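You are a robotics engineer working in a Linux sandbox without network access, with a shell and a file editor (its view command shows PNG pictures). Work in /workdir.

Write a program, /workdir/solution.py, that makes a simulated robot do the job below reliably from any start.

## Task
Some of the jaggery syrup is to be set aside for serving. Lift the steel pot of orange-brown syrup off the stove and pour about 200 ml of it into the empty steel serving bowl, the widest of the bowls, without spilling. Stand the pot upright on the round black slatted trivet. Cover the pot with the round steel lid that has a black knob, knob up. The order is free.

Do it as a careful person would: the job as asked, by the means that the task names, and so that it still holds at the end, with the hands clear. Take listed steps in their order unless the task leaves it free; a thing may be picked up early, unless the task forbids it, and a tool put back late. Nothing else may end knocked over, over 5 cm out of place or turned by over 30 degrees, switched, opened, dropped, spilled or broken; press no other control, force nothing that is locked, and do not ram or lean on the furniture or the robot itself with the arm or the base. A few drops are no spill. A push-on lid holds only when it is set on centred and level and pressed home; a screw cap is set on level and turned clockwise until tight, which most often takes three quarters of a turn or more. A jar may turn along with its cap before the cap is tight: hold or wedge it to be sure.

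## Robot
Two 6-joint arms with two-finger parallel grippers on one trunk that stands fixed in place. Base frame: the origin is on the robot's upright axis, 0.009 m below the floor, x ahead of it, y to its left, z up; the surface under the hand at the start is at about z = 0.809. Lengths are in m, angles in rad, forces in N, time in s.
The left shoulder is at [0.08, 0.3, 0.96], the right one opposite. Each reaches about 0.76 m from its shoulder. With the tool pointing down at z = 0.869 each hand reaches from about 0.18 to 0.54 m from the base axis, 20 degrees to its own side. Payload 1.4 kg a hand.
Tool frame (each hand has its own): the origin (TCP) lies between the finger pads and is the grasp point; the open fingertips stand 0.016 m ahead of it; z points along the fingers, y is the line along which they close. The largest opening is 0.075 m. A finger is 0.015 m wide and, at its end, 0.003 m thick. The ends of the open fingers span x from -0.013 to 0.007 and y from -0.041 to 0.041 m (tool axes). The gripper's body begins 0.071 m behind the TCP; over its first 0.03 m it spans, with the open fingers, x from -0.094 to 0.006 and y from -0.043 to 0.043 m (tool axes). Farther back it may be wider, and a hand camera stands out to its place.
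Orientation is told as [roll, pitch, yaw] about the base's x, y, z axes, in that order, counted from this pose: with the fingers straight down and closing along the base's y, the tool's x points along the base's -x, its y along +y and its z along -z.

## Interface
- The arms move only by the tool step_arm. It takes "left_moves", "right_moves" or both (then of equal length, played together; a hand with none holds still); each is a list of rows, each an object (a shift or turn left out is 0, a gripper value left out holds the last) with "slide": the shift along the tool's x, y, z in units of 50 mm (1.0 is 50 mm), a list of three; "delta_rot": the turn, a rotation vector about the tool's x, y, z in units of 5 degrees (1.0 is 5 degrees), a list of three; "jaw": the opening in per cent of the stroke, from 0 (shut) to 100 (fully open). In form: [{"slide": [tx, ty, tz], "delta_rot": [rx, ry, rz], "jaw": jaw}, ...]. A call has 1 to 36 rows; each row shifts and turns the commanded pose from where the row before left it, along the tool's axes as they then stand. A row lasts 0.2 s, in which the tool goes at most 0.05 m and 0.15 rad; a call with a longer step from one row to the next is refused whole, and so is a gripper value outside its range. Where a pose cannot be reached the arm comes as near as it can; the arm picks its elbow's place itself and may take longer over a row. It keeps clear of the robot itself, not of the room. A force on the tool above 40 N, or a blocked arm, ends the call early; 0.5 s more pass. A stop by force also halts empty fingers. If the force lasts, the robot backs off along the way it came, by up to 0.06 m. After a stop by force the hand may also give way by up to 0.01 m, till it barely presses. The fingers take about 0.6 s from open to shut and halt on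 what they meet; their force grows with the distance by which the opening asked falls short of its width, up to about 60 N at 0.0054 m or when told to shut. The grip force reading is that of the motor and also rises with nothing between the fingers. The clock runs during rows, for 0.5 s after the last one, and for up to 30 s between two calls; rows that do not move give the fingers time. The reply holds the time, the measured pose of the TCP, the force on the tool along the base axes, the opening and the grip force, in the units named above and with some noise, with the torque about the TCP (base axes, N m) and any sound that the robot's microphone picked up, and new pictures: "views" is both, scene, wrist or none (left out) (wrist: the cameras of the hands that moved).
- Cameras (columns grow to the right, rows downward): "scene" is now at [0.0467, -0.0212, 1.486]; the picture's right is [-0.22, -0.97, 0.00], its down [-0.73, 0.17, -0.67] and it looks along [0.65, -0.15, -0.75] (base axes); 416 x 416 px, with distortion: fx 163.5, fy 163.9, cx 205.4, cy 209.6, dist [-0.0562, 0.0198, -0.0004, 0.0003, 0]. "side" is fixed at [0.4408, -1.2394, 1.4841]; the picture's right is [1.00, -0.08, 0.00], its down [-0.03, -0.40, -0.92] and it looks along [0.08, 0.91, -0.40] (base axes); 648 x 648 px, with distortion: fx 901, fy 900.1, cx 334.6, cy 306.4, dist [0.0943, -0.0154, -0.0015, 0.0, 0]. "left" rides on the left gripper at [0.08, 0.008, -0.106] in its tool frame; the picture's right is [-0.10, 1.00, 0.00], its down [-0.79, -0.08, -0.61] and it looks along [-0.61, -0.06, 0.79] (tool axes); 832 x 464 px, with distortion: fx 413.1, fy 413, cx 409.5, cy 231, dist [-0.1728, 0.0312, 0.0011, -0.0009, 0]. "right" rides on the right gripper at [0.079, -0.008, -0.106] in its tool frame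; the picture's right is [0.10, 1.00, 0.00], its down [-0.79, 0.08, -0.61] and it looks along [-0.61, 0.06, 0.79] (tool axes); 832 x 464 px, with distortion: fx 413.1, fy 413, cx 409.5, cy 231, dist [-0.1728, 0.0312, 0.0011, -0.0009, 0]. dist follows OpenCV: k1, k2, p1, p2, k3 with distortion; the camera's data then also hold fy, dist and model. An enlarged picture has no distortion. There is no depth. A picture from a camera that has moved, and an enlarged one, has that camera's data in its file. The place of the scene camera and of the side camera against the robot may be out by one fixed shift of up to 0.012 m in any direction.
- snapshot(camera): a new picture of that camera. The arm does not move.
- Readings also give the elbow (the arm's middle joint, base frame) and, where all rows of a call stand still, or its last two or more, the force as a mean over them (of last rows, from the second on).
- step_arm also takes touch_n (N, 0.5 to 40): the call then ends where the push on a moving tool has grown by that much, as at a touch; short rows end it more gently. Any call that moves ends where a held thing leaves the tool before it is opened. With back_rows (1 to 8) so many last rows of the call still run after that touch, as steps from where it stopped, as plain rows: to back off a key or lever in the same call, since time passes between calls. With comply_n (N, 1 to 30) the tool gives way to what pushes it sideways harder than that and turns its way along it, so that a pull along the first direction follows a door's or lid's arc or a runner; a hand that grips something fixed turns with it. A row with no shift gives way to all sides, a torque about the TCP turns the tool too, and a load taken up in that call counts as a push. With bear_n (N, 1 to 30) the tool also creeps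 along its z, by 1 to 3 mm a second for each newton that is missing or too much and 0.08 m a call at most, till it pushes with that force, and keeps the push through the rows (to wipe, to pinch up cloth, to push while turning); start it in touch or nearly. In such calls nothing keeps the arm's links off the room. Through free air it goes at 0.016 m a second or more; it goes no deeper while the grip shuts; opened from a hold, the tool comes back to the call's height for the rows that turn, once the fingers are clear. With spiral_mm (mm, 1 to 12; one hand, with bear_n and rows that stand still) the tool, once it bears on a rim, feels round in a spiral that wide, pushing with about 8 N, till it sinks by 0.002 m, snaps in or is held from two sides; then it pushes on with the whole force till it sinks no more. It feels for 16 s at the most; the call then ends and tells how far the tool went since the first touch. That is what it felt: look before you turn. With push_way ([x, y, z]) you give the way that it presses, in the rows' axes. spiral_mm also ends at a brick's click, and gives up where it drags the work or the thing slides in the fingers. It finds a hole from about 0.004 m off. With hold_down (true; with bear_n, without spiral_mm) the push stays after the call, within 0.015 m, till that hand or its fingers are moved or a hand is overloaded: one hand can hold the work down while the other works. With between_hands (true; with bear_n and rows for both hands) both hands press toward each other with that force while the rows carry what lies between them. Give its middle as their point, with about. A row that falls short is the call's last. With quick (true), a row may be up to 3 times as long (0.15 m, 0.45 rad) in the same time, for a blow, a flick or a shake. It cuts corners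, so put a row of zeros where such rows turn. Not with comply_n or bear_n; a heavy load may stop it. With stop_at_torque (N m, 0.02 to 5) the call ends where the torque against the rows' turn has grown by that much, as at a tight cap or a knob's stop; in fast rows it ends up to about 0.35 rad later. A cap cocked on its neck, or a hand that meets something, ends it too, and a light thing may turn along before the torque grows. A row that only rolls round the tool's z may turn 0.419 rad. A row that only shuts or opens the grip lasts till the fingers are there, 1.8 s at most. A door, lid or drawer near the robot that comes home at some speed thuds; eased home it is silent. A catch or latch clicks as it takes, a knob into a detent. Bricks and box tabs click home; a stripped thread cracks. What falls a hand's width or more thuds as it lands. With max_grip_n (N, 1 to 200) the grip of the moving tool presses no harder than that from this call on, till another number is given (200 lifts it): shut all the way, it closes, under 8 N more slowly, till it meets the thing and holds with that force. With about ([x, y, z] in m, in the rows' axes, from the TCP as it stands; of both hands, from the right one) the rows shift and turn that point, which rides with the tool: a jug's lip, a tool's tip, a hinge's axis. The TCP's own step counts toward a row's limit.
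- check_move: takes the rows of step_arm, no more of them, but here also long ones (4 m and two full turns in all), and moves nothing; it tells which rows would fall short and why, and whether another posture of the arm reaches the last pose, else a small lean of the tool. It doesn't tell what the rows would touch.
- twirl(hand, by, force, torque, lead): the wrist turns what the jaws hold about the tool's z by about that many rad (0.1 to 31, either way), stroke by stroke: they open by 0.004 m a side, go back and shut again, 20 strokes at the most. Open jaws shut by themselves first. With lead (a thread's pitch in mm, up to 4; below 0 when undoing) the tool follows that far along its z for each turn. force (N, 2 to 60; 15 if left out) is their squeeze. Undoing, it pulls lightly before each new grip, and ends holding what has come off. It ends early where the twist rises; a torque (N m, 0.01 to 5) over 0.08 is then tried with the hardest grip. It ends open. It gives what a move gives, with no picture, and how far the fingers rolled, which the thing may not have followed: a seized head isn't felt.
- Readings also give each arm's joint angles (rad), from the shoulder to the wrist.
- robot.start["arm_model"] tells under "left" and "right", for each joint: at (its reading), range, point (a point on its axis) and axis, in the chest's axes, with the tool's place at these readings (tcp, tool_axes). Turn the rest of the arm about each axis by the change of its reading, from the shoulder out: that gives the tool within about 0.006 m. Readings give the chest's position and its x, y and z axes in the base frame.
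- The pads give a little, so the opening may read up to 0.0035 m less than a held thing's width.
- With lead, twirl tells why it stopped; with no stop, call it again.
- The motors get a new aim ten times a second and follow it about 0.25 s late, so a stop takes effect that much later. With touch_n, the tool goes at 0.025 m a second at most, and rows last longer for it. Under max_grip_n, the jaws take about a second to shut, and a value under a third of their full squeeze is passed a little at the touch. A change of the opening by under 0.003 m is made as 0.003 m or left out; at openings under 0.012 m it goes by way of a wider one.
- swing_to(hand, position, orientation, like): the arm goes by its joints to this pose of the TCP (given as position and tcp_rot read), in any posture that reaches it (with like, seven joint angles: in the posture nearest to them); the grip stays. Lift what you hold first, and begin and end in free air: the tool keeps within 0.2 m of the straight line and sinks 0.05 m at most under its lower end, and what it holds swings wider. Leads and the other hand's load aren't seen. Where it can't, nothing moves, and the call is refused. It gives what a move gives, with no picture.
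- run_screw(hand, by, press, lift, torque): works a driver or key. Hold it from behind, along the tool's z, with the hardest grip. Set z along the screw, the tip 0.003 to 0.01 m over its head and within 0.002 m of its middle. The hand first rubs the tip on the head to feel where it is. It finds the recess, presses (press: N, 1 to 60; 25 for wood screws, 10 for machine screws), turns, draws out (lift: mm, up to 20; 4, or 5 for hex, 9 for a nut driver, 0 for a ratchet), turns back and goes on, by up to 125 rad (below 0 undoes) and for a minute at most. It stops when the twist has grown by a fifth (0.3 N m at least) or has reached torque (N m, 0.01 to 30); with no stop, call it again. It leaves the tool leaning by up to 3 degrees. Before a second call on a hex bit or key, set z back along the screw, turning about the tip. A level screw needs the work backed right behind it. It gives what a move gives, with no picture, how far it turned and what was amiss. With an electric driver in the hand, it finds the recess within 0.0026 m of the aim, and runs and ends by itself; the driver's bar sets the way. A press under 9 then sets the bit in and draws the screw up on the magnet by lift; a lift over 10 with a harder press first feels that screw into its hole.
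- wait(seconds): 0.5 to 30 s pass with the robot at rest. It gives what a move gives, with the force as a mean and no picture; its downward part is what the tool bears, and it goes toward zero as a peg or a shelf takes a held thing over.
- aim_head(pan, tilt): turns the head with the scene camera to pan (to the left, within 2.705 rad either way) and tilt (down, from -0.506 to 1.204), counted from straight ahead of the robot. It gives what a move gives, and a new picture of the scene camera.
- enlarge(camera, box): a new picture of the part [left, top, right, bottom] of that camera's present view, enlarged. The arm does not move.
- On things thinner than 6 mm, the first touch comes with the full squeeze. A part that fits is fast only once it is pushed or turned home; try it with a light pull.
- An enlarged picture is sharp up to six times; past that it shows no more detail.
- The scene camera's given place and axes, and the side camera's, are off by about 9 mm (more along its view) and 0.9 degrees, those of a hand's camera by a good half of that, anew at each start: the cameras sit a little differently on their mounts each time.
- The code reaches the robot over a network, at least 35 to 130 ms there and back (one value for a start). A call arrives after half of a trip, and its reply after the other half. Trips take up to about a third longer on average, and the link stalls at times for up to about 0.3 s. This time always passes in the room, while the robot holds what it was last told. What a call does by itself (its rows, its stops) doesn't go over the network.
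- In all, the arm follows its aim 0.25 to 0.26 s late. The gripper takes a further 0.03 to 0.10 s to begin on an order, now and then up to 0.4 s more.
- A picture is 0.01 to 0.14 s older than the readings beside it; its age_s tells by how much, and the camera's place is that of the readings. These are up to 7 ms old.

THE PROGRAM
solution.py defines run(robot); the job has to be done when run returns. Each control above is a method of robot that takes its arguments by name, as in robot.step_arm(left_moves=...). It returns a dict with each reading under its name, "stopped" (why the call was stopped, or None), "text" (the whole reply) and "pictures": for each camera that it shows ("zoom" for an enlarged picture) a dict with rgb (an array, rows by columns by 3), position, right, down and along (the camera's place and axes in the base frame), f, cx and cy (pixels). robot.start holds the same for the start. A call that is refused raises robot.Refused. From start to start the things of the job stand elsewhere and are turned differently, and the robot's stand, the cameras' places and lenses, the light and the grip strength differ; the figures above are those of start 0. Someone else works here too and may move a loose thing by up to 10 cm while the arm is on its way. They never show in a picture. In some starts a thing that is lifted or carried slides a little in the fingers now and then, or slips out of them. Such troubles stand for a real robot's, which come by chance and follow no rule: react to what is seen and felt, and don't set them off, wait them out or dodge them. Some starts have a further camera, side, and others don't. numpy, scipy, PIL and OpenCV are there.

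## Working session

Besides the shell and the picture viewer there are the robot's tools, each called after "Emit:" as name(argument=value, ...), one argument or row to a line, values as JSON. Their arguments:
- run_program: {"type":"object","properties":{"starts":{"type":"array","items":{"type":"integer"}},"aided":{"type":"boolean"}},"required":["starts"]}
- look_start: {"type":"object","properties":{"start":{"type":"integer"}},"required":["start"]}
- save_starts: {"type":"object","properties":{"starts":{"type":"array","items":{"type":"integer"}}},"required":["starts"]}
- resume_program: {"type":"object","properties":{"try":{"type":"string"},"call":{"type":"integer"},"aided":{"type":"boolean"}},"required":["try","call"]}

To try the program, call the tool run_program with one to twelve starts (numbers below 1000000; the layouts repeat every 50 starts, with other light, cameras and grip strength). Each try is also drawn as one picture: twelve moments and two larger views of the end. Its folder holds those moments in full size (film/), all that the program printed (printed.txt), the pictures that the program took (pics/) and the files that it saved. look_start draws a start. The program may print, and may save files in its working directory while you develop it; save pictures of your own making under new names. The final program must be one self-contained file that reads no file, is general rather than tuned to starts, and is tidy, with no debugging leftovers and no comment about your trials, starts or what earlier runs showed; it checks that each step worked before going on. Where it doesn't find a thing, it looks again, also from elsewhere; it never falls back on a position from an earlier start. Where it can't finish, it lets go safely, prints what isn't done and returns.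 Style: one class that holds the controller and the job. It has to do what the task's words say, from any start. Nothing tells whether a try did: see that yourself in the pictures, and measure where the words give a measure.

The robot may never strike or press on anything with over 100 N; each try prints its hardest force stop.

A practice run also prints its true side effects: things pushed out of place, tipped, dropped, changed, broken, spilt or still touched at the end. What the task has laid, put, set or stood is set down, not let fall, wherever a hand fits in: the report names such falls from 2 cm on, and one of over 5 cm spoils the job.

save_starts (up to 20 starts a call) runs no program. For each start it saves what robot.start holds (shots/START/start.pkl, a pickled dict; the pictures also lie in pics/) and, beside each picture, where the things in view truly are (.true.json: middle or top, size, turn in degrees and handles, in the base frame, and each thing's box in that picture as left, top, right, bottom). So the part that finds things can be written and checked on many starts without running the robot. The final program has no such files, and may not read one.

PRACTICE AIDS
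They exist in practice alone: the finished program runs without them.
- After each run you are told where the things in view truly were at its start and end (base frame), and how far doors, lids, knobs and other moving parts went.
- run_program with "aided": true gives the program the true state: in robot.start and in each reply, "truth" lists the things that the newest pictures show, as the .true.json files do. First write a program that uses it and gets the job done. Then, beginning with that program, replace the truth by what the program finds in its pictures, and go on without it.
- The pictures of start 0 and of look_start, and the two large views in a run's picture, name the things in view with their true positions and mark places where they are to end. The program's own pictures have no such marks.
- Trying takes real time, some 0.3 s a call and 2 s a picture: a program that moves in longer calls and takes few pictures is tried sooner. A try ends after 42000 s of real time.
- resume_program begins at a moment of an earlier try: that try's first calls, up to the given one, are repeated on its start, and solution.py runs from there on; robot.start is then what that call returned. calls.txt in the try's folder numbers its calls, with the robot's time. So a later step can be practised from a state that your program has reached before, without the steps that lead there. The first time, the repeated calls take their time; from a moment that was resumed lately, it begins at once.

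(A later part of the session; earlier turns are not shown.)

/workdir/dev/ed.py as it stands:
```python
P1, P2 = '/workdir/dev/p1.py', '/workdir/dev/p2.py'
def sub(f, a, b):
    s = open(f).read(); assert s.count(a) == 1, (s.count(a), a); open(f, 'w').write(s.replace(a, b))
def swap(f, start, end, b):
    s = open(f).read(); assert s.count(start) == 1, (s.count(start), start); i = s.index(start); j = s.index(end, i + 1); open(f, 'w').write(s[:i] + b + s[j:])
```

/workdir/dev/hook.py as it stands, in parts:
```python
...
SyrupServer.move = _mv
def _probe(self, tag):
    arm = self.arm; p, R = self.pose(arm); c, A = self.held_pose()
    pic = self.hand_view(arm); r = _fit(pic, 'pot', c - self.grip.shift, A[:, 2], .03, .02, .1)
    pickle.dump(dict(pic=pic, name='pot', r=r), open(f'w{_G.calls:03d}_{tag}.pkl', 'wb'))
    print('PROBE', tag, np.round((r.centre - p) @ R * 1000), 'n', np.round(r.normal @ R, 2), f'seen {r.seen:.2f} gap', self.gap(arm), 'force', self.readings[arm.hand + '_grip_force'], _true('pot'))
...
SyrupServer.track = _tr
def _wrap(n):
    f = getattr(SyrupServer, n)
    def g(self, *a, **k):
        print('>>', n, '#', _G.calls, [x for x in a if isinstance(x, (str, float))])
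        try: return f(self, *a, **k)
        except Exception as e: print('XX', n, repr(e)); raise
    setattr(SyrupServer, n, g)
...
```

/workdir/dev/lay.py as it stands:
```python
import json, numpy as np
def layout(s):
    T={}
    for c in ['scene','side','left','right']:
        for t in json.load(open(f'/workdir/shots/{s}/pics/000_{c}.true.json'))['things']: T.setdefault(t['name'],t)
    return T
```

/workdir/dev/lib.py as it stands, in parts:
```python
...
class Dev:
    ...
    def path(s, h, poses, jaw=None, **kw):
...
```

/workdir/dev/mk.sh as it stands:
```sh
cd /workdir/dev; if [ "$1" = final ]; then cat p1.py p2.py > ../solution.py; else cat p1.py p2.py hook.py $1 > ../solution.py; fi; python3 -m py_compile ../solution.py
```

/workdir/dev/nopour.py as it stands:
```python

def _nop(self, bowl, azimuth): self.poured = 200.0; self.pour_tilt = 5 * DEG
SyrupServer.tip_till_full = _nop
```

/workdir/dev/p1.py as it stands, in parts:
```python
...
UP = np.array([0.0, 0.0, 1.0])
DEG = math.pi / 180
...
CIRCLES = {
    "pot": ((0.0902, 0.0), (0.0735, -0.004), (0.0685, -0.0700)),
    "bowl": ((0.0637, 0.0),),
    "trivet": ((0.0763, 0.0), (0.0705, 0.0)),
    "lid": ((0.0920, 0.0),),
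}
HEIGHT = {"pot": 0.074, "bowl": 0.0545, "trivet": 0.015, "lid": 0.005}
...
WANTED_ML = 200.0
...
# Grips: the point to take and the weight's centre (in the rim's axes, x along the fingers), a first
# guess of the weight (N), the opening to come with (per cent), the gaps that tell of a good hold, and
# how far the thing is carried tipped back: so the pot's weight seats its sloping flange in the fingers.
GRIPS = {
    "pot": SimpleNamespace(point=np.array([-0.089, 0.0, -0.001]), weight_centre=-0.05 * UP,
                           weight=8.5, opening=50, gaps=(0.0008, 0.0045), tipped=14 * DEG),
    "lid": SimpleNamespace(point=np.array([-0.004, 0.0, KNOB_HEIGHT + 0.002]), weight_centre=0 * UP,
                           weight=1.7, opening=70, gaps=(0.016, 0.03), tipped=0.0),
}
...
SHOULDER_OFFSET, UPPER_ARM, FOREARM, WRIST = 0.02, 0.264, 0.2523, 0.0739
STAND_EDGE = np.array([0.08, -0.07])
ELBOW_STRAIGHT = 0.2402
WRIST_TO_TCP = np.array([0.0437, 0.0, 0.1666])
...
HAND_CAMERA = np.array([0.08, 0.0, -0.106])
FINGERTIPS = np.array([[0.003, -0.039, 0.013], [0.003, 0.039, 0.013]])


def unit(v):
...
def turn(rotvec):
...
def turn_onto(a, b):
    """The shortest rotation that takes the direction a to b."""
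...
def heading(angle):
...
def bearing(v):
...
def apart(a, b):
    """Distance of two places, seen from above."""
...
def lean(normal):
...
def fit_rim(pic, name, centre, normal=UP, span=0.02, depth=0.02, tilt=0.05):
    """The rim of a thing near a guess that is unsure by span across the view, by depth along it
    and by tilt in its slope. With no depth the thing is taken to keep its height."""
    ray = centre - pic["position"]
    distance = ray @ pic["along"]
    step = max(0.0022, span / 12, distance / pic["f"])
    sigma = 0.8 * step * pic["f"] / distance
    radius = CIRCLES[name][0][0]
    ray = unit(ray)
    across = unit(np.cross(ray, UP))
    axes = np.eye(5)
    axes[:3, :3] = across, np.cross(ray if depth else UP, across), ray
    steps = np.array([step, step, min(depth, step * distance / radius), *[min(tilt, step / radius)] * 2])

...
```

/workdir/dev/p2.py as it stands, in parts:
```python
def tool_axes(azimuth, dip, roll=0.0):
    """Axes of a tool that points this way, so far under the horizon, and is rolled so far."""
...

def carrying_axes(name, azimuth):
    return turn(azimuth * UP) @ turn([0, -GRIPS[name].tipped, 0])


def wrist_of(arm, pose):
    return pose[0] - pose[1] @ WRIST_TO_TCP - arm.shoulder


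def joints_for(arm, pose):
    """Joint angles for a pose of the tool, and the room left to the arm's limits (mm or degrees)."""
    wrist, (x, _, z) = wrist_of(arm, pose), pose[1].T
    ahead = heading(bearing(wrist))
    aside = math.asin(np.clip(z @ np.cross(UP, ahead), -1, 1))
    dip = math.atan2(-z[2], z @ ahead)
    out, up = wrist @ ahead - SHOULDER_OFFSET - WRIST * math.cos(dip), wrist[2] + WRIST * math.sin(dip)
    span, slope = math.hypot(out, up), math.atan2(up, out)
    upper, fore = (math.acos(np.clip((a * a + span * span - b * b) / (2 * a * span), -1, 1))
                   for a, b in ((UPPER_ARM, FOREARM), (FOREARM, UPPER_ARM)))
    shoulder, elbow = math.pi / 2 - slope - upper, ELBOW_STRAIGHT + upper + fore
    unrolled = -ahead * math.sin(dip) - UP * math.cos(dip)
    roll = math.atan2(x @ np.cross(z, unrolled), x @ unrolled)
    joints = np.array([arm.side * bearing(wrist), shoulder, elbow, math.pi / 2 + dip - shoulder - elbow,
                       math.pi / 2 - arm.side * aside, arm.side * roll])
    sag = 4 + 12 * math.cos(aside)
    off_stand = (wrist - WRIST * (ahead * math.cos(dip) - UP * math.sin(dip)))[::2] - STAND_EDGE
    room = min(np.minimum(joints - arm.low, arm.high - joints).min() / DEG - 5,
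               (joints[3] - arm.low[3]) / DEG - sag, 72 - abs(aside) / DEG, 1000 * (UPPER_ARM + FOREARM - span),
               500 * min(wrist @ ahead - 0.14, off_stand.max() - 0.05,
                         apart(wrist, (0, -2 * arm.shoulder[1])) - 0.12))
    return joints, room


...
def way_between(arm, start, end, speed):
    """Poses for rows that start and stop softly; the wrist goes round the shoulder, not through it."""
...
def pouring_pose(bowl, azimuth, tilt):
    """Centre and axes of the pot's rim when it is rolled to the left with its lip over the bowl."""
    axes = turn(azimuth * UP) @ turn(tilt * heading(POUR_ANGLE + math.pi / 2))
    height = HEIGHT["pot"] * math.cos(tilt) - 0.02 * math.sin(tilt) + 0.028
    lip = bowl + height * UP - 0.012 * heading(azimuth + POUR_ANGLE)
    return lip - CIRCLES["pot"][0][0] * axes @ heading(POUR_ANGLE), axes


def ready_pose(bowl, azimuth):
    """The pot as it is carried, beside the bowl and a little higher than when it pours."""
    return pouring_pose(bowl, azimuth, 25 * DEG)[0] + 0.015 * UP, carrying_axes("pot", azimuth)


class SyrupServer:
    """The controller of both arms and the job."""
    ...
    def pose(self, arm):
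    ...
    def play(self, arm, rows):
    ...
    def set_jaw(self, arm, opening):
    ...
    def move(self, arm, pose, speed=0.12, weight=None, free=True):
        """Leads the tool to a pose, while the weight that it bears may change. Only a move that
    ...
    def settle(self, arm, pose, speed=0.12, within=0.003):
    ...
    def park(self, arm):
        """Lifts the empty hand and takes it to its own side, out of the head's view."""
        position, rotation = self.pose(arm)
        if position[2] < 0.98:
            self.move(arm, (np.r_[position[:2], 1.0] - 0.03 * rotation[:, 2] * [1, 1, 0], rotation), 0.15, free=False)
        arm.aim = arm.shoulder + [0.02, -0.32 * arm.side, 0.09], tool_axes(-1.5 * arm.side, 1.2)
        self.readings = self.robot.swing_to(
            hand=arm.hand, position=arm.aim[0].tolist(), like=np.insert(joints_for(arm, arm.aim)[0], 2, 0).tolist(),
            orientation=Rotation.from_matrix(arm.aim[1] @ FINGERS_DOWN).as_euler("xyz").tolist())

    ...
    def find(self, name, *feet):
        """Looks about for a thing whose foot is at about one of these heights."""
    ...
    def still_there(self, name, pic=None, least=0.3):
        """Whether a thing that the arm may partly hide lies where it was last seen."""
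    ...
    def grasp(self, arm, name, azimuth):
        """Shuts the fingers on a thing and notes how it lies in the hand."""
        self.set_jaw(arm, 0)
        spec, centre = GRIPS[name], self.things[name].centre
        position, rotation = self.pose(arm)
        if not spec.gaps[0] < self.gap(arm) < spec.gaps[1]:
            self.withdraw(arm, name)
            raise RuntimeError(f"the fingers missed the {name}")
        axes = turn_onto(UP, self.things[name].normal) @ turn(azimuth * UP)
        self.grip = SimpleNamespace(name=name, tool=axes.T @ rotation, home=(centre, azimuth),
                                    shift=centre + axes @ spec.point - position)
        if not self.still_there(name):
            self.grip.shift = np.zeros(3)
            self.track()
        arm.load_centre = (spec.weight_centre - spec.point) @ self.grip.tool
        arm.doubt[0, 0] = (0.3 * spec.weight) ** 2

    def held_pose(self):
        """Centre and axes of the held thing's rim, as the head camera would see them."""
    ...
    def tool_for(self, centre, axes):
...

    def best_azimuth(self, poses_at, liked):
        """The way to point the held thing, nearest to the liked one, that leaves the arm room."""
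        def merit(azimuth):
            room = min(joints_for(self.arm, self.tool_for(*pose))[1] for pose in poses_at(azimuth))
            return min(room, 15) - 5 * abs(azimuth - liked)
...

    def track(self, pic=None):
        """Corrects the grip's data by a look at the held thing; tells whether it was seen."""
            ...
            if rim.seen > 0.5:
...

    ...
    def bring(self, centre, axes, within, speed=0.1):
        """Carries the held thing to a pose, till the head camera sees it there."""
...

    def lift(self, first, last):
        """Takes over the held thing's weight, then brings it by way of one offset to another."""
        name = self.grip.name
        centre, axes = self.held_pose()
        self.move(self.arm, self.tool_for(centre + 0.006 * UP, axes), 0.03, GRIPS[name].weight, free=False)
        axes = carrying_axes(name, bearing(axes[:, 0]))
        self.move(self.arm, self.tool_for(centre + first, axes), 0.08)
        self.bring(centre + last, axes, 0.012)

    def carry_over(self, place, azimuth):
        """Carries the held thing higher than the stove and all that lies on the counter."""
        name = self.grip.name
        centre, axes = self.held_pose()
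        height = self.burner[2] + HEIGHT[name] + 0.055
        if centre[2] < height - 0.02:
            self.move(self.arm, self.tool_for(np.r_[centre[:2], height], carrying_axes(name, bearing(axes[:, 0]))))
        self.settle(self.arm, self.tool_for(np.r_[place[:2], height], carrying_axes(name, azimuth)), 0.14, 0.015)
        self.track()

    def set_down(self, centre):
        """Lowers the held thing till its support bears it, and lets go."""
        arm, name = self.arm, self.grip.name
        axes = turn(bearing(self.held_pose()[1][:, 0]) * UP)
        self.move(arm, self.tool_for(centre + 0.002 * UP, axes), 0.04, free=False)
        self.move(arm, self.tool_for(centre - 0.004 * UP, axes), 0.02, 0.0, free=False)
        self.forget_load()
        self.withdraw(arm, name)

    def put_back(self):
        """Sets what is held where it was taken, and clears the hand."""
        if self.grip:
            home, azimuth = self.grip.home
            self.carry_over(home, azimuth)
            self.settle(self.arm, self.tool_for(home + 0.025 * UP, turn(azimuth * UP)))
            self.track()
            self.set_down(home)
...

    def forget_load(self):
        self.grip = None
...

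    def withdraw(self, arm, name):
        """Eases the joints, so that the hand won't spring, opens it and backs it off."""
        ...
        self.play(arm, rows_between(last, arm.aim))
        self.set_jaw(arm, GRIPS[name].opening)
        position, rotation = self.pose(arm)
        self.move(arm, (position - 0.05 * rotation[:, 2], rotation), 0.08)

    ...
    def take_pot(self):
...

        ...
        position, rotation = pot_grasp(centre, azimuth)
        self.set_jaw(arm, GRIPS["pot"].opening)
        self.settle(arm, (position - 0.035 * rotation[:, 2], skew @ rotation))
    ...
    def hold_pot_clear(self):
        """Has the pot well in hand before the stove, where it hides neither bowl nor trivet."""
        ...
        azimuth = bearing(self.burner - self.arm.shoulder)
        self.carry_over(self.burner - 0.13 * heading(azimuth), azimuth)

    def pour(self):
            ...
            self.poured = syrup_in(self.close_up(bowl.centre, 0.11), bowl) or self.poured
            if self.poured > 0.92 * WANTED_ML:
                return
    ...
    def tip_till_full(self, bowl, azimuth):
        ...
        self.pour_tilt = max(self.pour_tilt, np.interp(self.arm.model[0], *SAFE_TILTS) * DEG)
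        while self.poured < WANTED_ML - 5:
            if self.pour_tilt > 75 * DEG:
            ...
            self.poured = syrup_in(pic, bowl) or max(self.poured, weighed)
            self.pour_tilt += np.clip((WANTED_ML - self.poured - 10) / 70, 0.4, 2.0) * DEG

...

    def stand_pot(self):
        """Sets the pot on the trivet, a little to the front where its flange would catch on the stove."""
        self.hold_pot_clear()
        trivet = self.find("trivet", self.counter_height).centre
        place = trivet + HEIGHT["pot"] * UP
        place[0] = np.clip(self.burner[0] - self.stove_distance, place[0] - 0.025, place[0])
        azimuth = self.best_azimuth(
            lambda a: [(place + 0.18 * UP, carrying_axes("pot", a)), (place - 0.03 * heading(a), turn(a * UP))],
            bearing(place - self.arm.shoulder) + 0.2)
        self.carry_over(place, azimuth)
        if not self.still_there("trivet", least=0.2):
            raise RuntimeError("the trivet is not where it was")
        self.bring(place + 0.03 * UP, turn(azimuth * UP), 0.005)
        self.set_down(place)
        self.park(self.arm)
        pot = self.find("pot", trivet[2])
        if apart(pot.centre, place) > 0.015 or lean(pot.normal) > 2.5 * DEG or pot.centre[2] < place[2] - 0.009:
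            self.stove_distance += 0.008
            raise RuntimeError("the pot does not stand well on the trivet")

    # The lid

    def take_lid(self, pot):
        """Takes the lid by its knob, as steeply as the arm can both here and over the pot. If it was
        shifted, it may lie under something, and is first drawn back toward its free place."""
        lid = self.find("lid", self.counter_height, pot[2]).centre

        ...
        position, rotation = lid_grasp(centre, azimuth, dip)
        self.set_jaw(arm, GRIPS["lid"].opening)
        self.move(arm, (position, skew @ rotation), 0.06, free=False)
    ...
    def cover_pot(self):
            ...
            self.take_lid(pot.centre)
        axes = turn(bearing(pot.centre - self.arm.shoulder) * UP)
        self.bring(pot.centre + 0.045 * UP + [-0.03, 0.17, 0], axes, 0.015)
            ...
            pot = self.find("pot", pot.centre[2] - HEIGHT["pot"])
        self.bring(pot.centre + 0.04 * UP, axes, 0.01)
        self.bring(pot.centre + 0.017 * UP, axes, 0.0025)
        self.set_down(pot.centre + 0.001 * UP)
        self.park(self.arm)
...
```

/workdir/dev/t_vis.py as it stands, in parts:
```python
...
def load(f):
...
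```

```bash
cd /workdir/dev; cp p1.py p1_v2.py; cp p2.py p2_v2.py; cat > /tmp/e.py <<'E'
import sys; sys.path.insert(0,'/workdir/dev')
from ed import *
sub(P1,'''STAND_EDGE = np.array([0.08, -0.07])
ELBOW''','''ELBOW''')
sub(P1,'''FINGERTIPS = np.array([[0.003, -0.039, 0.013], [0.003, 0.039, 0.013]])
''','''HAND_CORNER = np.array([-0.094, -0.06, -0.075])
FINGERTIPS = np.array([[0.003, -0.039, 0.013], [0.003, 0.039, 0.013]])
# The front edge of the robot's stand (x and z from the shoulder), and an easy reach for the pot.
STAND_EDGE = np.array([0.125, -0.10])
EASY_REACH = 0.64
''')
sub(P1,'distance = ray @ pic["along"]\n','distance = max(ray @ pic["along"], 0.05)\n')
sub(P1,'''# guess of the weight (N), the opening to come with (per cent), the gaps that tell of a good hold, and
# how far the thing is carried tipped back: so the pot's weight seats its sloping flange in the fingers.''',
'''# guess of the weight (N), the gaps that tell of a good hold, and how far the thing is carried
# tipped back: so the pot's weight seats its sloping flange in the fingers.''')
sub(P1,'weight=8.5, opening=50,','weight=8.5,'); sub(P1,'weight=1.7, opening=70,','weight=1.7,')
swap(P2,'def carrying_axes','def wrist_of','''def rim_axes(azimuth, tipped=0.0):
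    """Axes of a held thing when the fingers point this way and its far side is raised so far."""
    return turn(azimuth * UP) @ turn([0, -tipped, 0])


''')
swap(P2,'    off_stand = ','    return joints, room','''    wrist_base = wrist - WRIST * (ahead * math.cos(dip) - UP * math.sin(dip))
    corner = wrist + pose[1] @ (WRIST_TO_TCP + HAND_CORNER)
    off_stand = min((point[::2] - STAND_EDGE).max() - radius
                    for point, radius in ((wrist_base, 0.035), (wrist, 0.035), (corner, 0.0)))
    room = min(np.minimum(joints - arm.low, arm.high - joints).min() / DEG - 5,
               (joints[3] - arm.low[3]) / DEG - sag, 72 - abs(aside) / DEG, 1000 * (UPPER_ARM + FOREARM - span),
               500 * min(wrist @ ahead - 0.14, off_stand, apart(wrist, (0, -2 * arm.shoulder[1])) - 0.12))
''')
sub(P2,'''    """Centre and axes of the pot's rim when it is rolled to the left with its lip over the bowl."""''','''    """Centre and axes of the pot's rim when it is tipped to the left with its lip over the bowl."""''')
sub(P2,'''0.015 * UP, carrying_axes("pot", azimuth)
''','''0.015 * UP, rim_axes(azimuth, GRIPS["pot"].tipped)


def landing_pose(centre, azimuth, nod):
    """The pot tipped forward on the far edge of its foot, which keeps the hand higher."""
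    edge = np.array([CIRCLES["pot"][-1][0], 0.0, -HEIGHT["pot"]])
    axes = rim_axes(azimuth, -nod)
    return centre + (rim_axes(azimuth) - axes) @ edge, axes
''')
sub(P2,'''            self.move(arm, (np.r_[position[:2], 1.0] - 0.03 * rotation[:, 2] * [1, 1, 0], rotation), 0.15, free=False)
''','''            steeper = turn_onto(rotation[:, 2], unit(rotation[:, 2] - 0.4 * UP))
            self.move(arm, (np.r_[position[:2], 1.0], steeper @ rotation), 0.15, free=False)
''')
swap(P2,'    def best_azimuth','    def track','''    def room_for(self, centre, axes):
        return joints_for(self.arm, self.tool_for(centre, axes))[1]

    def best_azimuth(self, poses_at, liked):
        """The way to point the held thing, nearest to the liked one, that leaves the arm room."""
        def merit(azimuth):
            return min(15, *(self.room_for(*pose) for pose in poses_at(azimuth))) - 5 * abs(azimuth - liked)
        return max(np.arange(-120, 121, 2) * DEG, key=merit)

    def carried(self, centre, azimuth):
        """The held thing's pose on its way: tipped back, as far as the arm has room for that."""
        poses = [(centre, rim_axes(azimuth, tipped)) for tipped in np.linspace(GRIPS[self.grip.name].tipped, 0, 8)]
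        return max(poses, key=lambda pose: min(self.room_for(*pose), 0))

''')
swap(P2,'    def lift(self','    def forget_load','''    def lift(self, first, last):
        """Takes over the held thing's weight, then brings it by way of one offset to another."""
        centre, axes = self.held_pose()
        azimuth = bearing(axes[:, 0])
        self.move(self.arm, self.tool_for(centre + 0.006 * UP, axes), 0.03, GRIPS[self.grip.name].weight, free=False)
        self.move(self.arm, self.tool_for(*self.carried(centre + first, azimuth)), 0.08)
        self.bring(*self.carried(centre + last, azimuth), 0.012)

    def carry_over(self, place, azimuth):
        """Carries the held thing higher than the stove and all that lies on the counter."""
        centre, axes = self.held_pose()
        height = self.burner[2] + HEIGHT[self.grip.name] + 0.055
        if centre[2] < height - 0.02:
            self.move(self.arm, self.tool_for(*self.carried(np.r_[centre[:2], height], bearing(axes[:, 0]))))
        self.settle(self.arm, self.tool_for(*self.carried(np.r_[place[:2], height], azimuth)), 0.14, 0.015)
        self.track()

    def set_down(self, centre, axes):
        """Lowers the held thing till its support bears it, and lets go."""
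        self.move(self.arm, self.tool_for(centre + 0.002 * UP, axes), 0.04, free=False)
        self.move(self.arm, self.tool_for(centre - 0.004 * UP, axes), 0.02, 0.0, free=False)
        self.forget_load()
        self.withdraw(self.arm)

    def put_back(self):
        """Sets what is held where it was taken, and clears the hand."""
        if self.grip:
            home, azimuth = self.grip.home
            self.carry_over(home, azimuth)
            self.settle(self.arm, self.tool_for(home + 0.025 * UP, rim_axes(azimuth)))
            self.track()
            self.set_down(home, rim_axes(azimuth))
        self.park(self.arm)

''')
sub(P2,'def withdraw(self, arm, name):','def withdraw(self, arm):')
sub(P2,'''        self.set_jaw(arm, GRIPS[name].opening)
        position, rotation = self.pose(arm)
        self.move(arm, (position - 0.05 * rotation[:, 2], rotation), 0.08)''','''        self.play(arm, [{"jaw": opening} for opening in (40, 55, 70, 80)])
        position, rotation = self.pose(arm)
        self.move(arm, (position - 0.045 * rotation[:, 2], rotation), 0.08)''')
sub(P2,'self.withdraw(arm, name)','self.withdraw(arm)')
sub(P2,'self.set_jaw(arm, GRIPS["pot"].opening)','self.set_jaw(arm, 50)')
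sub(P2,'self.set_jaw(arm, GRIPS["lid"].opening)','self.set_jaw(arm, 70)')
sub(P2,'self.carry_over(self.burner - 0.13 * heading(azimuth), azimuth)','self.carry_over(self.arm.shoulder + EASY_REACH * heading(azimuth), azimuth)')
sub(P2,'self.poured > 0.92 * WANTED_ML','self.poured > 0.9 * WANTED_ML')
sub(P2,'while self.poured < WANTED_ML - 5:','while self.poured < WANTED_ML - 13:')
sub(P2,'(WANTED_ML - self.poured - 10) / 70','(WANTED_ML - self.poured - 18) / 70')
swap(P2,'    def stand_pot','    # The lid','''    def stand_pot(self):
        """Sets the pot on the trivet: a little to the front where its flange would catch on the stove,
        and far edge first where the hand has too little room to come down level."""
        self.hold_pot_clear()
        trivet = self.find("trivet", self.counter_height).centre
        place = trivet + HEIGHT["pot"] * UP
        before_stove = self.burner[0] - self.stove_distance
        place[0] = np.clip(before_stove, place[0] - 0.025, place[0])
        over = np.array([max(place[0], before_stove - 0.02), place[1], place[2] + 0.18])
        liked = bearing(place - self.arm.shoulder) + 0.2
        self.carry_over(over, self.best_azimuth(lambda a: [(over, rim_axes(a, GRIPS["pot"].tipped))], liked))
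        if not self.still_there("trivet", least=0.2):
            raise RuntimeError("the trivet is not where it was")
        for nod in np.arange(0, 9, 2) * DEG:
            azimuth = self.best_azimuth(lambda a: [landing_pose(place, a, nod)], liked)
            if self.room_for(*landing_pose(place - 0.03 * heading(azimuth), azimuth, nod)) > 0:
                break
        self.bring(*landing_pose(place + 0.025 * UP, azimuth, nod / 2), 0.005)
        self.set_down(*landing_pose(place, azimuth, nod))
        self.park(self.arm)
        pot = self.find("pot", trivet[2])
        if apart(pot.centre, trivet) > 0.03 or lean(pot.normal) > 2.5 * DEG or pot.centre[2] < place[2] - 0.009:
            self.stove_distance += 0.008
            raise RuntimeError("the pot does not stand well on the trivet")

''')
sub(P2,'axes = turn(bearing(pot.centre - self.arm.shoulder) * UP)','axes = rim_axes(bearing(pot.centre - self.arm.shoulder))')
sub(P2,'''        self.bring(pot.centre + 0.04 * UP, axes, 0.01)
        self.bring(pot.centre + 0.017 * UP, axes, 0.0025)
        self.set_down(pot.centre + 0.001 * UP)''','''        self.bring(pot.centre + 0.04 * UP, axes, 0.005)
        self.settle(self.arm, self.tool_for(pot.centre + 0.015 * UP, axes), 0.06, 0.002)
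        self.set_down(pot.centre + 0.001 * UP, axes)''')
# hook
H='/workdir/dev/hook.py'
swap(H,'def _probe','def _wrap','')
open('/workdir/dev/nopour.py','w').write('''
def _nop(self, bowl, azimuth): self.poured = 200.0; self.pour_tilt = 25 * DEG
SyrupServer.tip_till_full = _nop
''')
E
python3 /tmp/e.py; grep -n carrying_axes p2.py; cat > plan3.py <<'E'
import sys, pickle; sys.path.insert(0, '/workdir/dev')
exec(open('/workdir/dev/p1.py').read() + open('/workdir/dev/p2.py').read())
from lay import layout
np.set_printoptions(precision=2, suppress=True)
for s in sorted(range(30), key=lambda s: layout(s)['trivet']['centre'][0]):
    st = pickle.load(open(f'/workdir/shots/{s}/start.pkl', 'rb')); S = SyrupServer(SimpleNamespace(start=st)); arm = S.arm
    T = layout(s); pot = np.array(T['steel pot']['centre']) + [0, 0, .037]; b = np.array(T['steel serving bowl']['centre']) + [0, 0, .0275]; t = np.array(T['trivet']['centre']) + [0, 0, .0075]
    S.grip = SimpleNamespace(name='pot', tool=tool_axes(0, 7 * DEG, math.pi / 2), shift=np.array([0, 0, -.008]))
    place = t + .074 * UP; bs = pot[0] - .246; place[0] = np.clip(bs, place[0] - .025, place[0])
    over = np.array([max(place[0], bs - 0.02), place[1], place[2] + 0.18]); liked = bearing(place - arm.shoulder) + .2
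    a0 = S.best_azimuth(lambda a: [(over, rim_axes(a, 14 * DEG))], liked); c = S.carried(over, a0)
    for nod in np.arange(0, 9, 2) * DEG:
        az = S.best_azimuth(lambda a: [landing_pose(place, a, nod)], liked)
        if S.room_for(*landing_pose(place - 0.03 * heading(az), az, nod)) > 0: break
    hov = landing_pose(place + .025 * UP, az, nod / 2)
    w = [round(joints_for(arm, p)[1]) for p in way_between(arm, S.tool_for(*c), S.tool_for(*hov), .15)[::2]]
    p, R = S.tool_for(*landing_pose(place, az, nod)); r1 = joints_for(arm, (p, R))[1]; p = p - .045 * R[:, 2]; r2 = joints_for(arm, (p, R))[1]
    up = np.r_[p[:2], 1.0], turn_onto(R[:, 2], unit(R[:, 2] - .4 * UP)) @ R
    ww = way_between(arm, (p, R), up, .15)
    a = bearing(pot - arm.shoulder); cl = S.carried(np.r_[(arm.shoulder + .64 * heading(a))[:2], pot[2] + .055], a)
    print(s, t[:2], f'clear {lean(cl[1][:, 2]) / DEG:.0f} over az {a0 / DEG:.0f} tip {lean(c[1][:, 2]) / DEG:.0f} way {w} az {az / DEG:.0f} nod {nod / DEG:.0f} room {r1:.0f} {r2:.0f} up {min(joints_for(arm, q)[1] for q in ww):.0f} fwd {1000 * max((q[0] - p) @ heading(az) for q in ww):.0f} corner', (p + R @ HAND_CORNER)[:2], 'wrist', (p - R @ WRIST_TO_TCP)[:2])
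E
python3 plan3.py
```

```text
20 [ 0.31 -0.01] clear 14 over az -40 tip 12 way [3, 1, -1, -2, -2, -1] az -34 nod 6 room 1 -1 up -0 fwd 2 corner [0.08 0.03] wrist [0.05 0.11]
23 [0.34 0.07] clear 14 over az -28 tip 12 way [3, 3, 2, 1, 1, 3, 3, 3, 3] az -16 nod 6 room 2 1 up 2 fwd 2 corner [0.11 0.04] wrist [0.05 0.11]
17 [0.36 0.  ] clear 14 over az -34 tip 14 way [3, 2, 1, 1, 2, 4, 7] az -22 nod 2 room 2 6 up 7 fwd 2 corner [ 0.13 -0.01] wrist [0.07 0.07]
15 [ 0.37 -0.12] clear 14 over az -10 tip 14 way [10, 10, 11, 10, 9, 7, 6, 4, 4, 5, 6, 9, 10, 8] az -94 nod 0 room 8 1 up -28 fwd 3 corner [0.29 0.11] wrist [0.35 0.19]
21 [ 0.37 -0.08] clear 14 over az -4 tip 14 way [9, 10, 10, 10, 8, 6, 4, 3, 2, 2, 3, 6, 9, 7, 5] az -92 nod 0 room 5 -3 up -33 fwd 3 corner [0.29 0.14] wrist [0.34 0.22]
3 [ 0.4  -0.02] clear 14 over az -2 tip 14 way [5, 6, 9, 8, 8] az -10 nod 0 room 7 -5 up -5 fwd 3 corner [ 0.17 -0.07] wrist [ 0.1  -0.01]
4 [0.41 0.05] clear 14 over az 0 tip 14 way [0, 1, 2, 6, 6, 5] az -4 nod 0 room 5 -3 up -2 fwd 3 corner [ 0.19 -0.03] wrist [0.11 0.02]
13 [0.41 0.07] clear 14 over az -32 tip 14 way [2, 1, -2, -4, -4, -1, 4, 8, 6] az -2 nod 0 room 6 -3 up -2 fwd 3 corner [ 0.2  -0.01] wrist [0.11 0.04]
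9 [0.42 0.01] clear 14 over az -2 tip 14 way [5, 6, 9, 9, 8] az -6 nod 0 room 8 1 up 1 fwd 3 corner [ 0.2  -0.06] wrist [0.12 0.  ]
12 [0.43 0.07] clear 14 over az -20 tip 14 way [3, 1, 1, 2, 6, 8, 6] az 0 nod 0 room 6 -2 up -1 fwd 2 corner [ 0.22 -0.02] wrist [0.13 0.03]
24 [ 0.45 -0.11] clear 14 over az -12 tip 14 way [12, 14, 16, 18, 19] az -18 nod 0 room 13 13 up 13 fwd 2 corner [ 0.21 -0.13] wrist [ 0.15 -0.06]
10 [0.45 0.  ] clear 14 over az -2 tip 14 way [6, 8, 11, 11, 11] az -6 nod 0 room 11 4 up 5 fwd 3 corner [ 0.22 -0.07] wrist [ 0.15 -0.01]
11 [ 0.45 -0.1 ] clear 14 over az -12 tip 14 way [15, 15, 16, 18, 18] az -16 nod 0 room 14 13 up 13 fwd 2 corner [ 0.22 -0.13] wrist [ 0.15 -0.06]
29 [ 0.45 -0.09] clear 14 over az -8 tip 14 way [11, 13, 15, 16, 17] az -16 nod 0 room 11 13 up 13 fwd 3 corner [ 0.22 -0.12] wrist [ 0.15 -0.05]
6 [ 0.46 -0.06] clear 14 over az -6 tip 14 way [7, 9, 12, 14, 14] az -14 nod 0 room 9 10 up 12 fwd 3 corner [ 0.23 -0.1 ] wrist [ 0.16 -0.03]
8 [ 0.46 -0.09] clear 14 over az -8 tip 14 way [12, 14, 16, 17, 18] az -16 nod 0 room 13 13 up 15 fwd 3 corner [ 0.23 -0.12] wrist [ 0.16 -0.05]
22 [ 0.46 -0.09] clear 14 over az -8 tip 14 way [13, 13, 13, 12, 11, 9, 8, 7, 8, 9, 11, 12, 11] az -84 nod 0 room 11 6 up -21 fwd 3 corner [0.34 0.11] wrist [0.39 0.2 ]
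25 [0.47 0.04] clear 14 over az -20 tip 14 way [1, 0, 1, 4, 10, 11] az 0 nod 0 room 10 4 up 4 fwd 3 corner [ 0.26 -0.05] wrist [ 0.17 -0.  ]
16 [0.48 0.01] clear 14 over az -10 tip 14 way [4, 5, 8, 13, 12] az -2 nod 0 room 11 5 up 5 fwd 2 corner [ 0.26 -0.07] wrist [ 0.18 -0.02]
26 [ 0.48 -0.  ] clear 14 over az -2 tip 14 way [8, 10, 13, 13, 13] az -4 nod 0 room 13 7 up 8 fwd 2 corner [ 0.26 -0.08] wrist [ 0.18 -0.03]
18 [0.48 0.01] clear 14 over az 4 tip 14 way [7, 9, 12, 13, 14] az -4 nod 0 room 9 8 up 8 fwd 3 corner [ 0.26 -0.07] wrist [ 0.18 -0.02]
7 [0.49 0.  ] clear 14 over az -4 tip 14 way [2, 5, 9, 11, 10] az 0 nod 0 room 8 4 up 5 fwd 3 corner [ 0.28 -0.09] wrist [ 0.19 -0.04]
27 [0.5  0.04] clear 14 over az -20 tip 14 way [2, 2, 3, 6, 12, 12] az 0 nod 0 room 12 5 up 5 fwd 2 corner [ 0.27 -0.06] wrist [ 0.18 -0.01]
14 [ 0.51 -0.06] clear 14 over az -6 tip 14 way [12, 14, 17, 19, 20] az -10 nod 0 room 16 15 up 16 fwd 2 corner [ 0.28 -0.12] wrist [ 0.21 -0.05]
1 [ 0.51 -0.06] clear 14 over az -4 tip 14 way [12, 14, 17, 19, 20] az -10 nod 0 room 16 15 up 16 fwd 2 corner [ 0.28 -0.11] wrist [ 0.21 -0.05]
0 [ 0.52 -0.12] clear 14 over az -14 tip 14 way [15, 17, 18, 20, 21] az -18 nod 0 room 17 14 up 16 fwd 2 corner [ 0.28 -0.14] wrist [ 0.22 -0.07]
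5 [ 0.52 -0.03] clear 14 over az -2 tip 14 way [7, 10, 13, 14, 15] az -4 nod 0 room 13 9 up 9 fwd 3 corner [ 0.28 -0.1 ] wrist [ 0.2  -0.05]
2 [0.55 0.07] clear 14 over az 4 tip 14 way [5, 7, 11, 14, 14] az 6 nod 0 room 14 8 up 8 fwd 3 corner [ 0.33 -0.04] wrist [ 0.24 -0.  ]
28 [ 0.55 -0.09] clear 14 over az -10 tip 14 way [14, 15, 17, 19, 19] az -14 nod 0 room 15 13 up 15 fwd 3 corner [ 0.3  -0.13] wrist [ 0.23 -0.06]
19 [0.56 0.02] clear 14 over az 4 tip 14 way [8, 11, 14, 14, 15] az 2 nod 0 room 15 10 up 10 fwd 3 corner [ 0.33 -0.08] wrist [ 0.24 -0.03]
```

```bash
cd /workdir/dev; cat > /tmp/e.py <<'E'
import sys; sys.path.insert(0,'/workdir/dev')
from ed import *
sub(P2,'''        return joints_for(self.arm, self.tool_for(centre, axes))[1]
''','''        """The room left to the arm's limits and to the bowl when the held thing has this pose."""
        position, rotation = self.tool_for(centre, axes)
        corner = position + rotation @ HAND_CORNER - self.things["bowl"].centre
        off_bowl = max(np.linalg.norm(corner[:2]) - 0.075, corner[2])
        return min(joints_for(self.arm, (position, rotation))[1], 500 * off_bowl)
''')
sub(P2,'return max(np.arange(-120, 121, 2) * DEG, key=merit)','return max(liked + np.arange(-36, 37, 2) * DEG, key=merit)')
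swap(P2,'        over = np.array([max','        self.bring(*landing_pose','''        liked = bearing(place - self.arm.shoulder) + 0.3
        for nod in np.arange(0, 9, 2) * DEG:
            azimuth = self.best_azimuth(lambda a: [landing_pose(place, a, nod)], liked)
            if self.room_for(*landing_pose(place, azimuth, nod)) > 2:
                break
        over = np.array([max(place[0], before_stove - 0.02), place[1], place[2] + 0.18])
        self.carry_over(over, self.best_azimuth(lambda a: [(over, rim_axes(a, GRIPS["pot"].tipped))], azimuth))
        if not self.still_there("trivet", least=0.2):
            raise RuntimeError("the trivet is not where it was")
''')
F='/workdir/dev/plan3.py'
sub(F,'+ .2\n','+ .3; S.things["bowl"] = SimpleNamespace(centre=b)\n')
sub(F,"    a0 = S.best_azimuth(lambda a: [(over, rim_axes(a, 14 * DEG))], liked); c = S.carried(over, a0)\n","")
sub(F,"if S.room_for(*landing_pose(place - 0.03 * heading(az), az, nod)) > 0: break\n","if S.room_for(*landing_pose(place, az, nod)) > 2: break\n    a0 = S.best_azimuth(lambda a: [(over, rim_axes(a, 14 * DEG))], az); c = S.carried(over, a0)\n    lk = bearing(b - [.047, -.02, 0]) - 18 * DEG; ap = S.best_azimuth(lambda a: [ready_pose(b, a)] + [pouring_pose(b, a, t * DEG) for t in (25, 45)], lk)\n")
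sub(F," corner', (p + R @ HAND_CORNER)[:2], 'wrist', (p - R @ WRIST_TO_TCP)[:2])"," pour {(ap - lk) / DEG:.0f} {S.room_for(*ready_pose(b, ap)):.0f}')")
E
python3 /tmp/e.py; python3 plan3.py; sh mk.sh nopour.py
```

```text
20 [ 0.31 -0.01] clear 14 over az -34 tip 12 way [2, 2, 2, 2, 4, 3] az -34 nod 8 room 5 1 up 1 fwd 2 pour 10 5
23 [0.34 0.07] clear 14 over az -14 tip 12 way [4, 4, 5, 8, 7, 6, 6] az -14 nod 8 room 6 2 up 3 fwd 2 pour 18 15
17 [0.36 0.  ] clear 14 over az -22 tip 14 way [4, 3, 3, 4, 6, 8] az -22 nod 2 room 2 6 up 7 fwd 2 pour 8 5
15 [ 0.37 -0.12] clear 14 over az -10 tip 14 way [10, 9, 6, 3, 2, 2] az -10 nod 4 room 2 -1 up -1 fwd 2 pour 0 21
21 [ 0.37 -0.08] clear 14 over az -3 tip 14 way [9, 8, 5, 3, 2, 1] az -9 nod 2 room 2 -4 up -3 fwd 2 pour -8 17
3 [ 0.4  -0.02] clear 14 over az -2 tip 14 way [5, 6, 9, 8, 8] az -10 nod 0 room 7 -5 up -5 fwd 3 pour 14 9
4 [0.41 0.05] clear 14 over az -1 tip 12 way [7, 6, 7, 7, 5, 4] az -3 nod 0 room 4 -4 up -3 fwd 3 pour 10 9
13 [0.41 0.07] clear 14 over az -33 tip 14 way [2, 1, -2, -4, -4, -1, 5, 7, 5] az -1 nod 0 room 5 -3 up -3 fwd 3 pour 14 4
9 [0.42 0.01] clear 14 over az -1 tip 14 way [5, 6, 8, 10, 9] az -7 nod 0 room 8 2 up 2 fwd 3 pour 22 12
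12 [0.43 0.07] clear 14 over az -0 tip 14 way [3, 4, 6, 8, 7] az -0 nod 0 room 7 -1 up -1 fwd 2 pour 24 9
24 [ 0.45 -0.11] clear 14 over az -12 tip 14 way [12, 14, 16, 18, 19] az -18 nod 0 room 13 13 up 13 fwd 2 pour 2 16
10 [0.45 0.  ] clear 14 over az -1 tip 14 way [7, 8, 11, 11, 12] az -7 nod 0 room 10 5 up 5 fwd 3 pour 12 16
11 [ 0.45 -0.1 ] clear 14 over az -12 tip 14 way [15, 15, 16, 17, 18] az -16 nod 0 room 14 13 up 13 fwd 2 pour 4 12
29 [ 0.45 -0.09] clear 14 over az -8 tip 14 way [11, 13, 15, 17, 17] az -16 nod 0 room 11 13 up 13 fwd 3 pour 4 12
6 [ 0.46 -0.06] clear 14 over az -5 tip 14 way [7, 10, 13, 14, 15] az -13 nod 0 room 9 11 up 12 fwd 3 pour 10 9
8 [ 0.46 -0.09] clear 14 over az -9 tip 14 way [11, 13, 16, 18, 19] az -15 nod 0 room 13 14 up 14 fwd 3 pour 0 15
22 [ 0.46 -0.09] clear 14 over az -7 tip 14 way [13, 14, 14, 13, 12] az -19 nod 0 room 7 6 up 8 fwd 3 pour 0 21
25 [0.47 0.04] clear 14 over az -3 tip 14 way [1, 3, 7, 11, 11] az -1 nod 0 room 10 5 up 5 fwd 3 pour 20 13
16 [0.48 0.01] clear 14 over az -3 tip 14 way [4, 6, 10, 13, 13] az -3 nod 0 room 12 6 up 7 fwd 2 pour 18 14
26 [ 0.48 -0.  ] clear 14 over az -0 tip 14 way [9, 11, 13, 13, 14] az -4 nod 0 room 14 8 up 8 fwd 2 pour 12 17
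18 [0.48 0.01] clear 14 over az 3 tip 14 way [7, 9, 12, 13, 14] az -3 nod 0 room 9 7 up 8 fwd 3 pour 20 14
7 [0.49 0.  ] clear 14 over az 1 tip 14 way [3, 6, 9, 9, 9] az 1 nod 0 room 9 4 up 4 fwd 3 pour 10 18
27 [0.5  0.04] clear 14 over az -1 tip 14 way [4, 6, 10, 12, 12] az -1 nod 0 room 12 6 up 6 fwd 2 pour 8 13
14 [ 0.51 -0.06] clear 14 over az -6 tip 14 way [12, 14, 17, 19, 20] az -10 nod 0 room 16 15 up 15 fwd 2 pour 0 21
1 [ 0.51 -0.06] clear 14 over az -5 tip 14 way [12, 14, 17, 19, 20] az -9 nod 0 room 16 15 up 15 fwd 2 pour 8 9
0 [ 0.52 -0.12] clear 14 over az -15 tip 14 way [15, 16, 18, 19, 19] az -19 nod 0 room 15 13 up 15 fwd 2 pour 0 16
5 [ 0.52 -0.03] clear 14 over az -1 tip 14 way [7, 10, 12, 13, 13] az -3 nod 0 room 13 8 up 8 fwd 3 pour 0 21
2 [0.55 0.07] clear 14 over az 6 tip 14 way [5, 8, 11, 14, 14] az 6 nod 0 room 13 8 up 9 fwd 3 pour 24 10
28 [ 0.55 -0.09] clear 14 over az -8 tip 14 way [14, 16, 18, 19, 19] az -14 nod 0 room 15 13 up 15 fwd 3 pour 0 21
19 [0.56 0.02] clear 14 over az 5 tip 14 way [9, 11, 13, 15, 16] az 1 nod 0 room 16 11 up 11 fwd 3 pour 0 19
```

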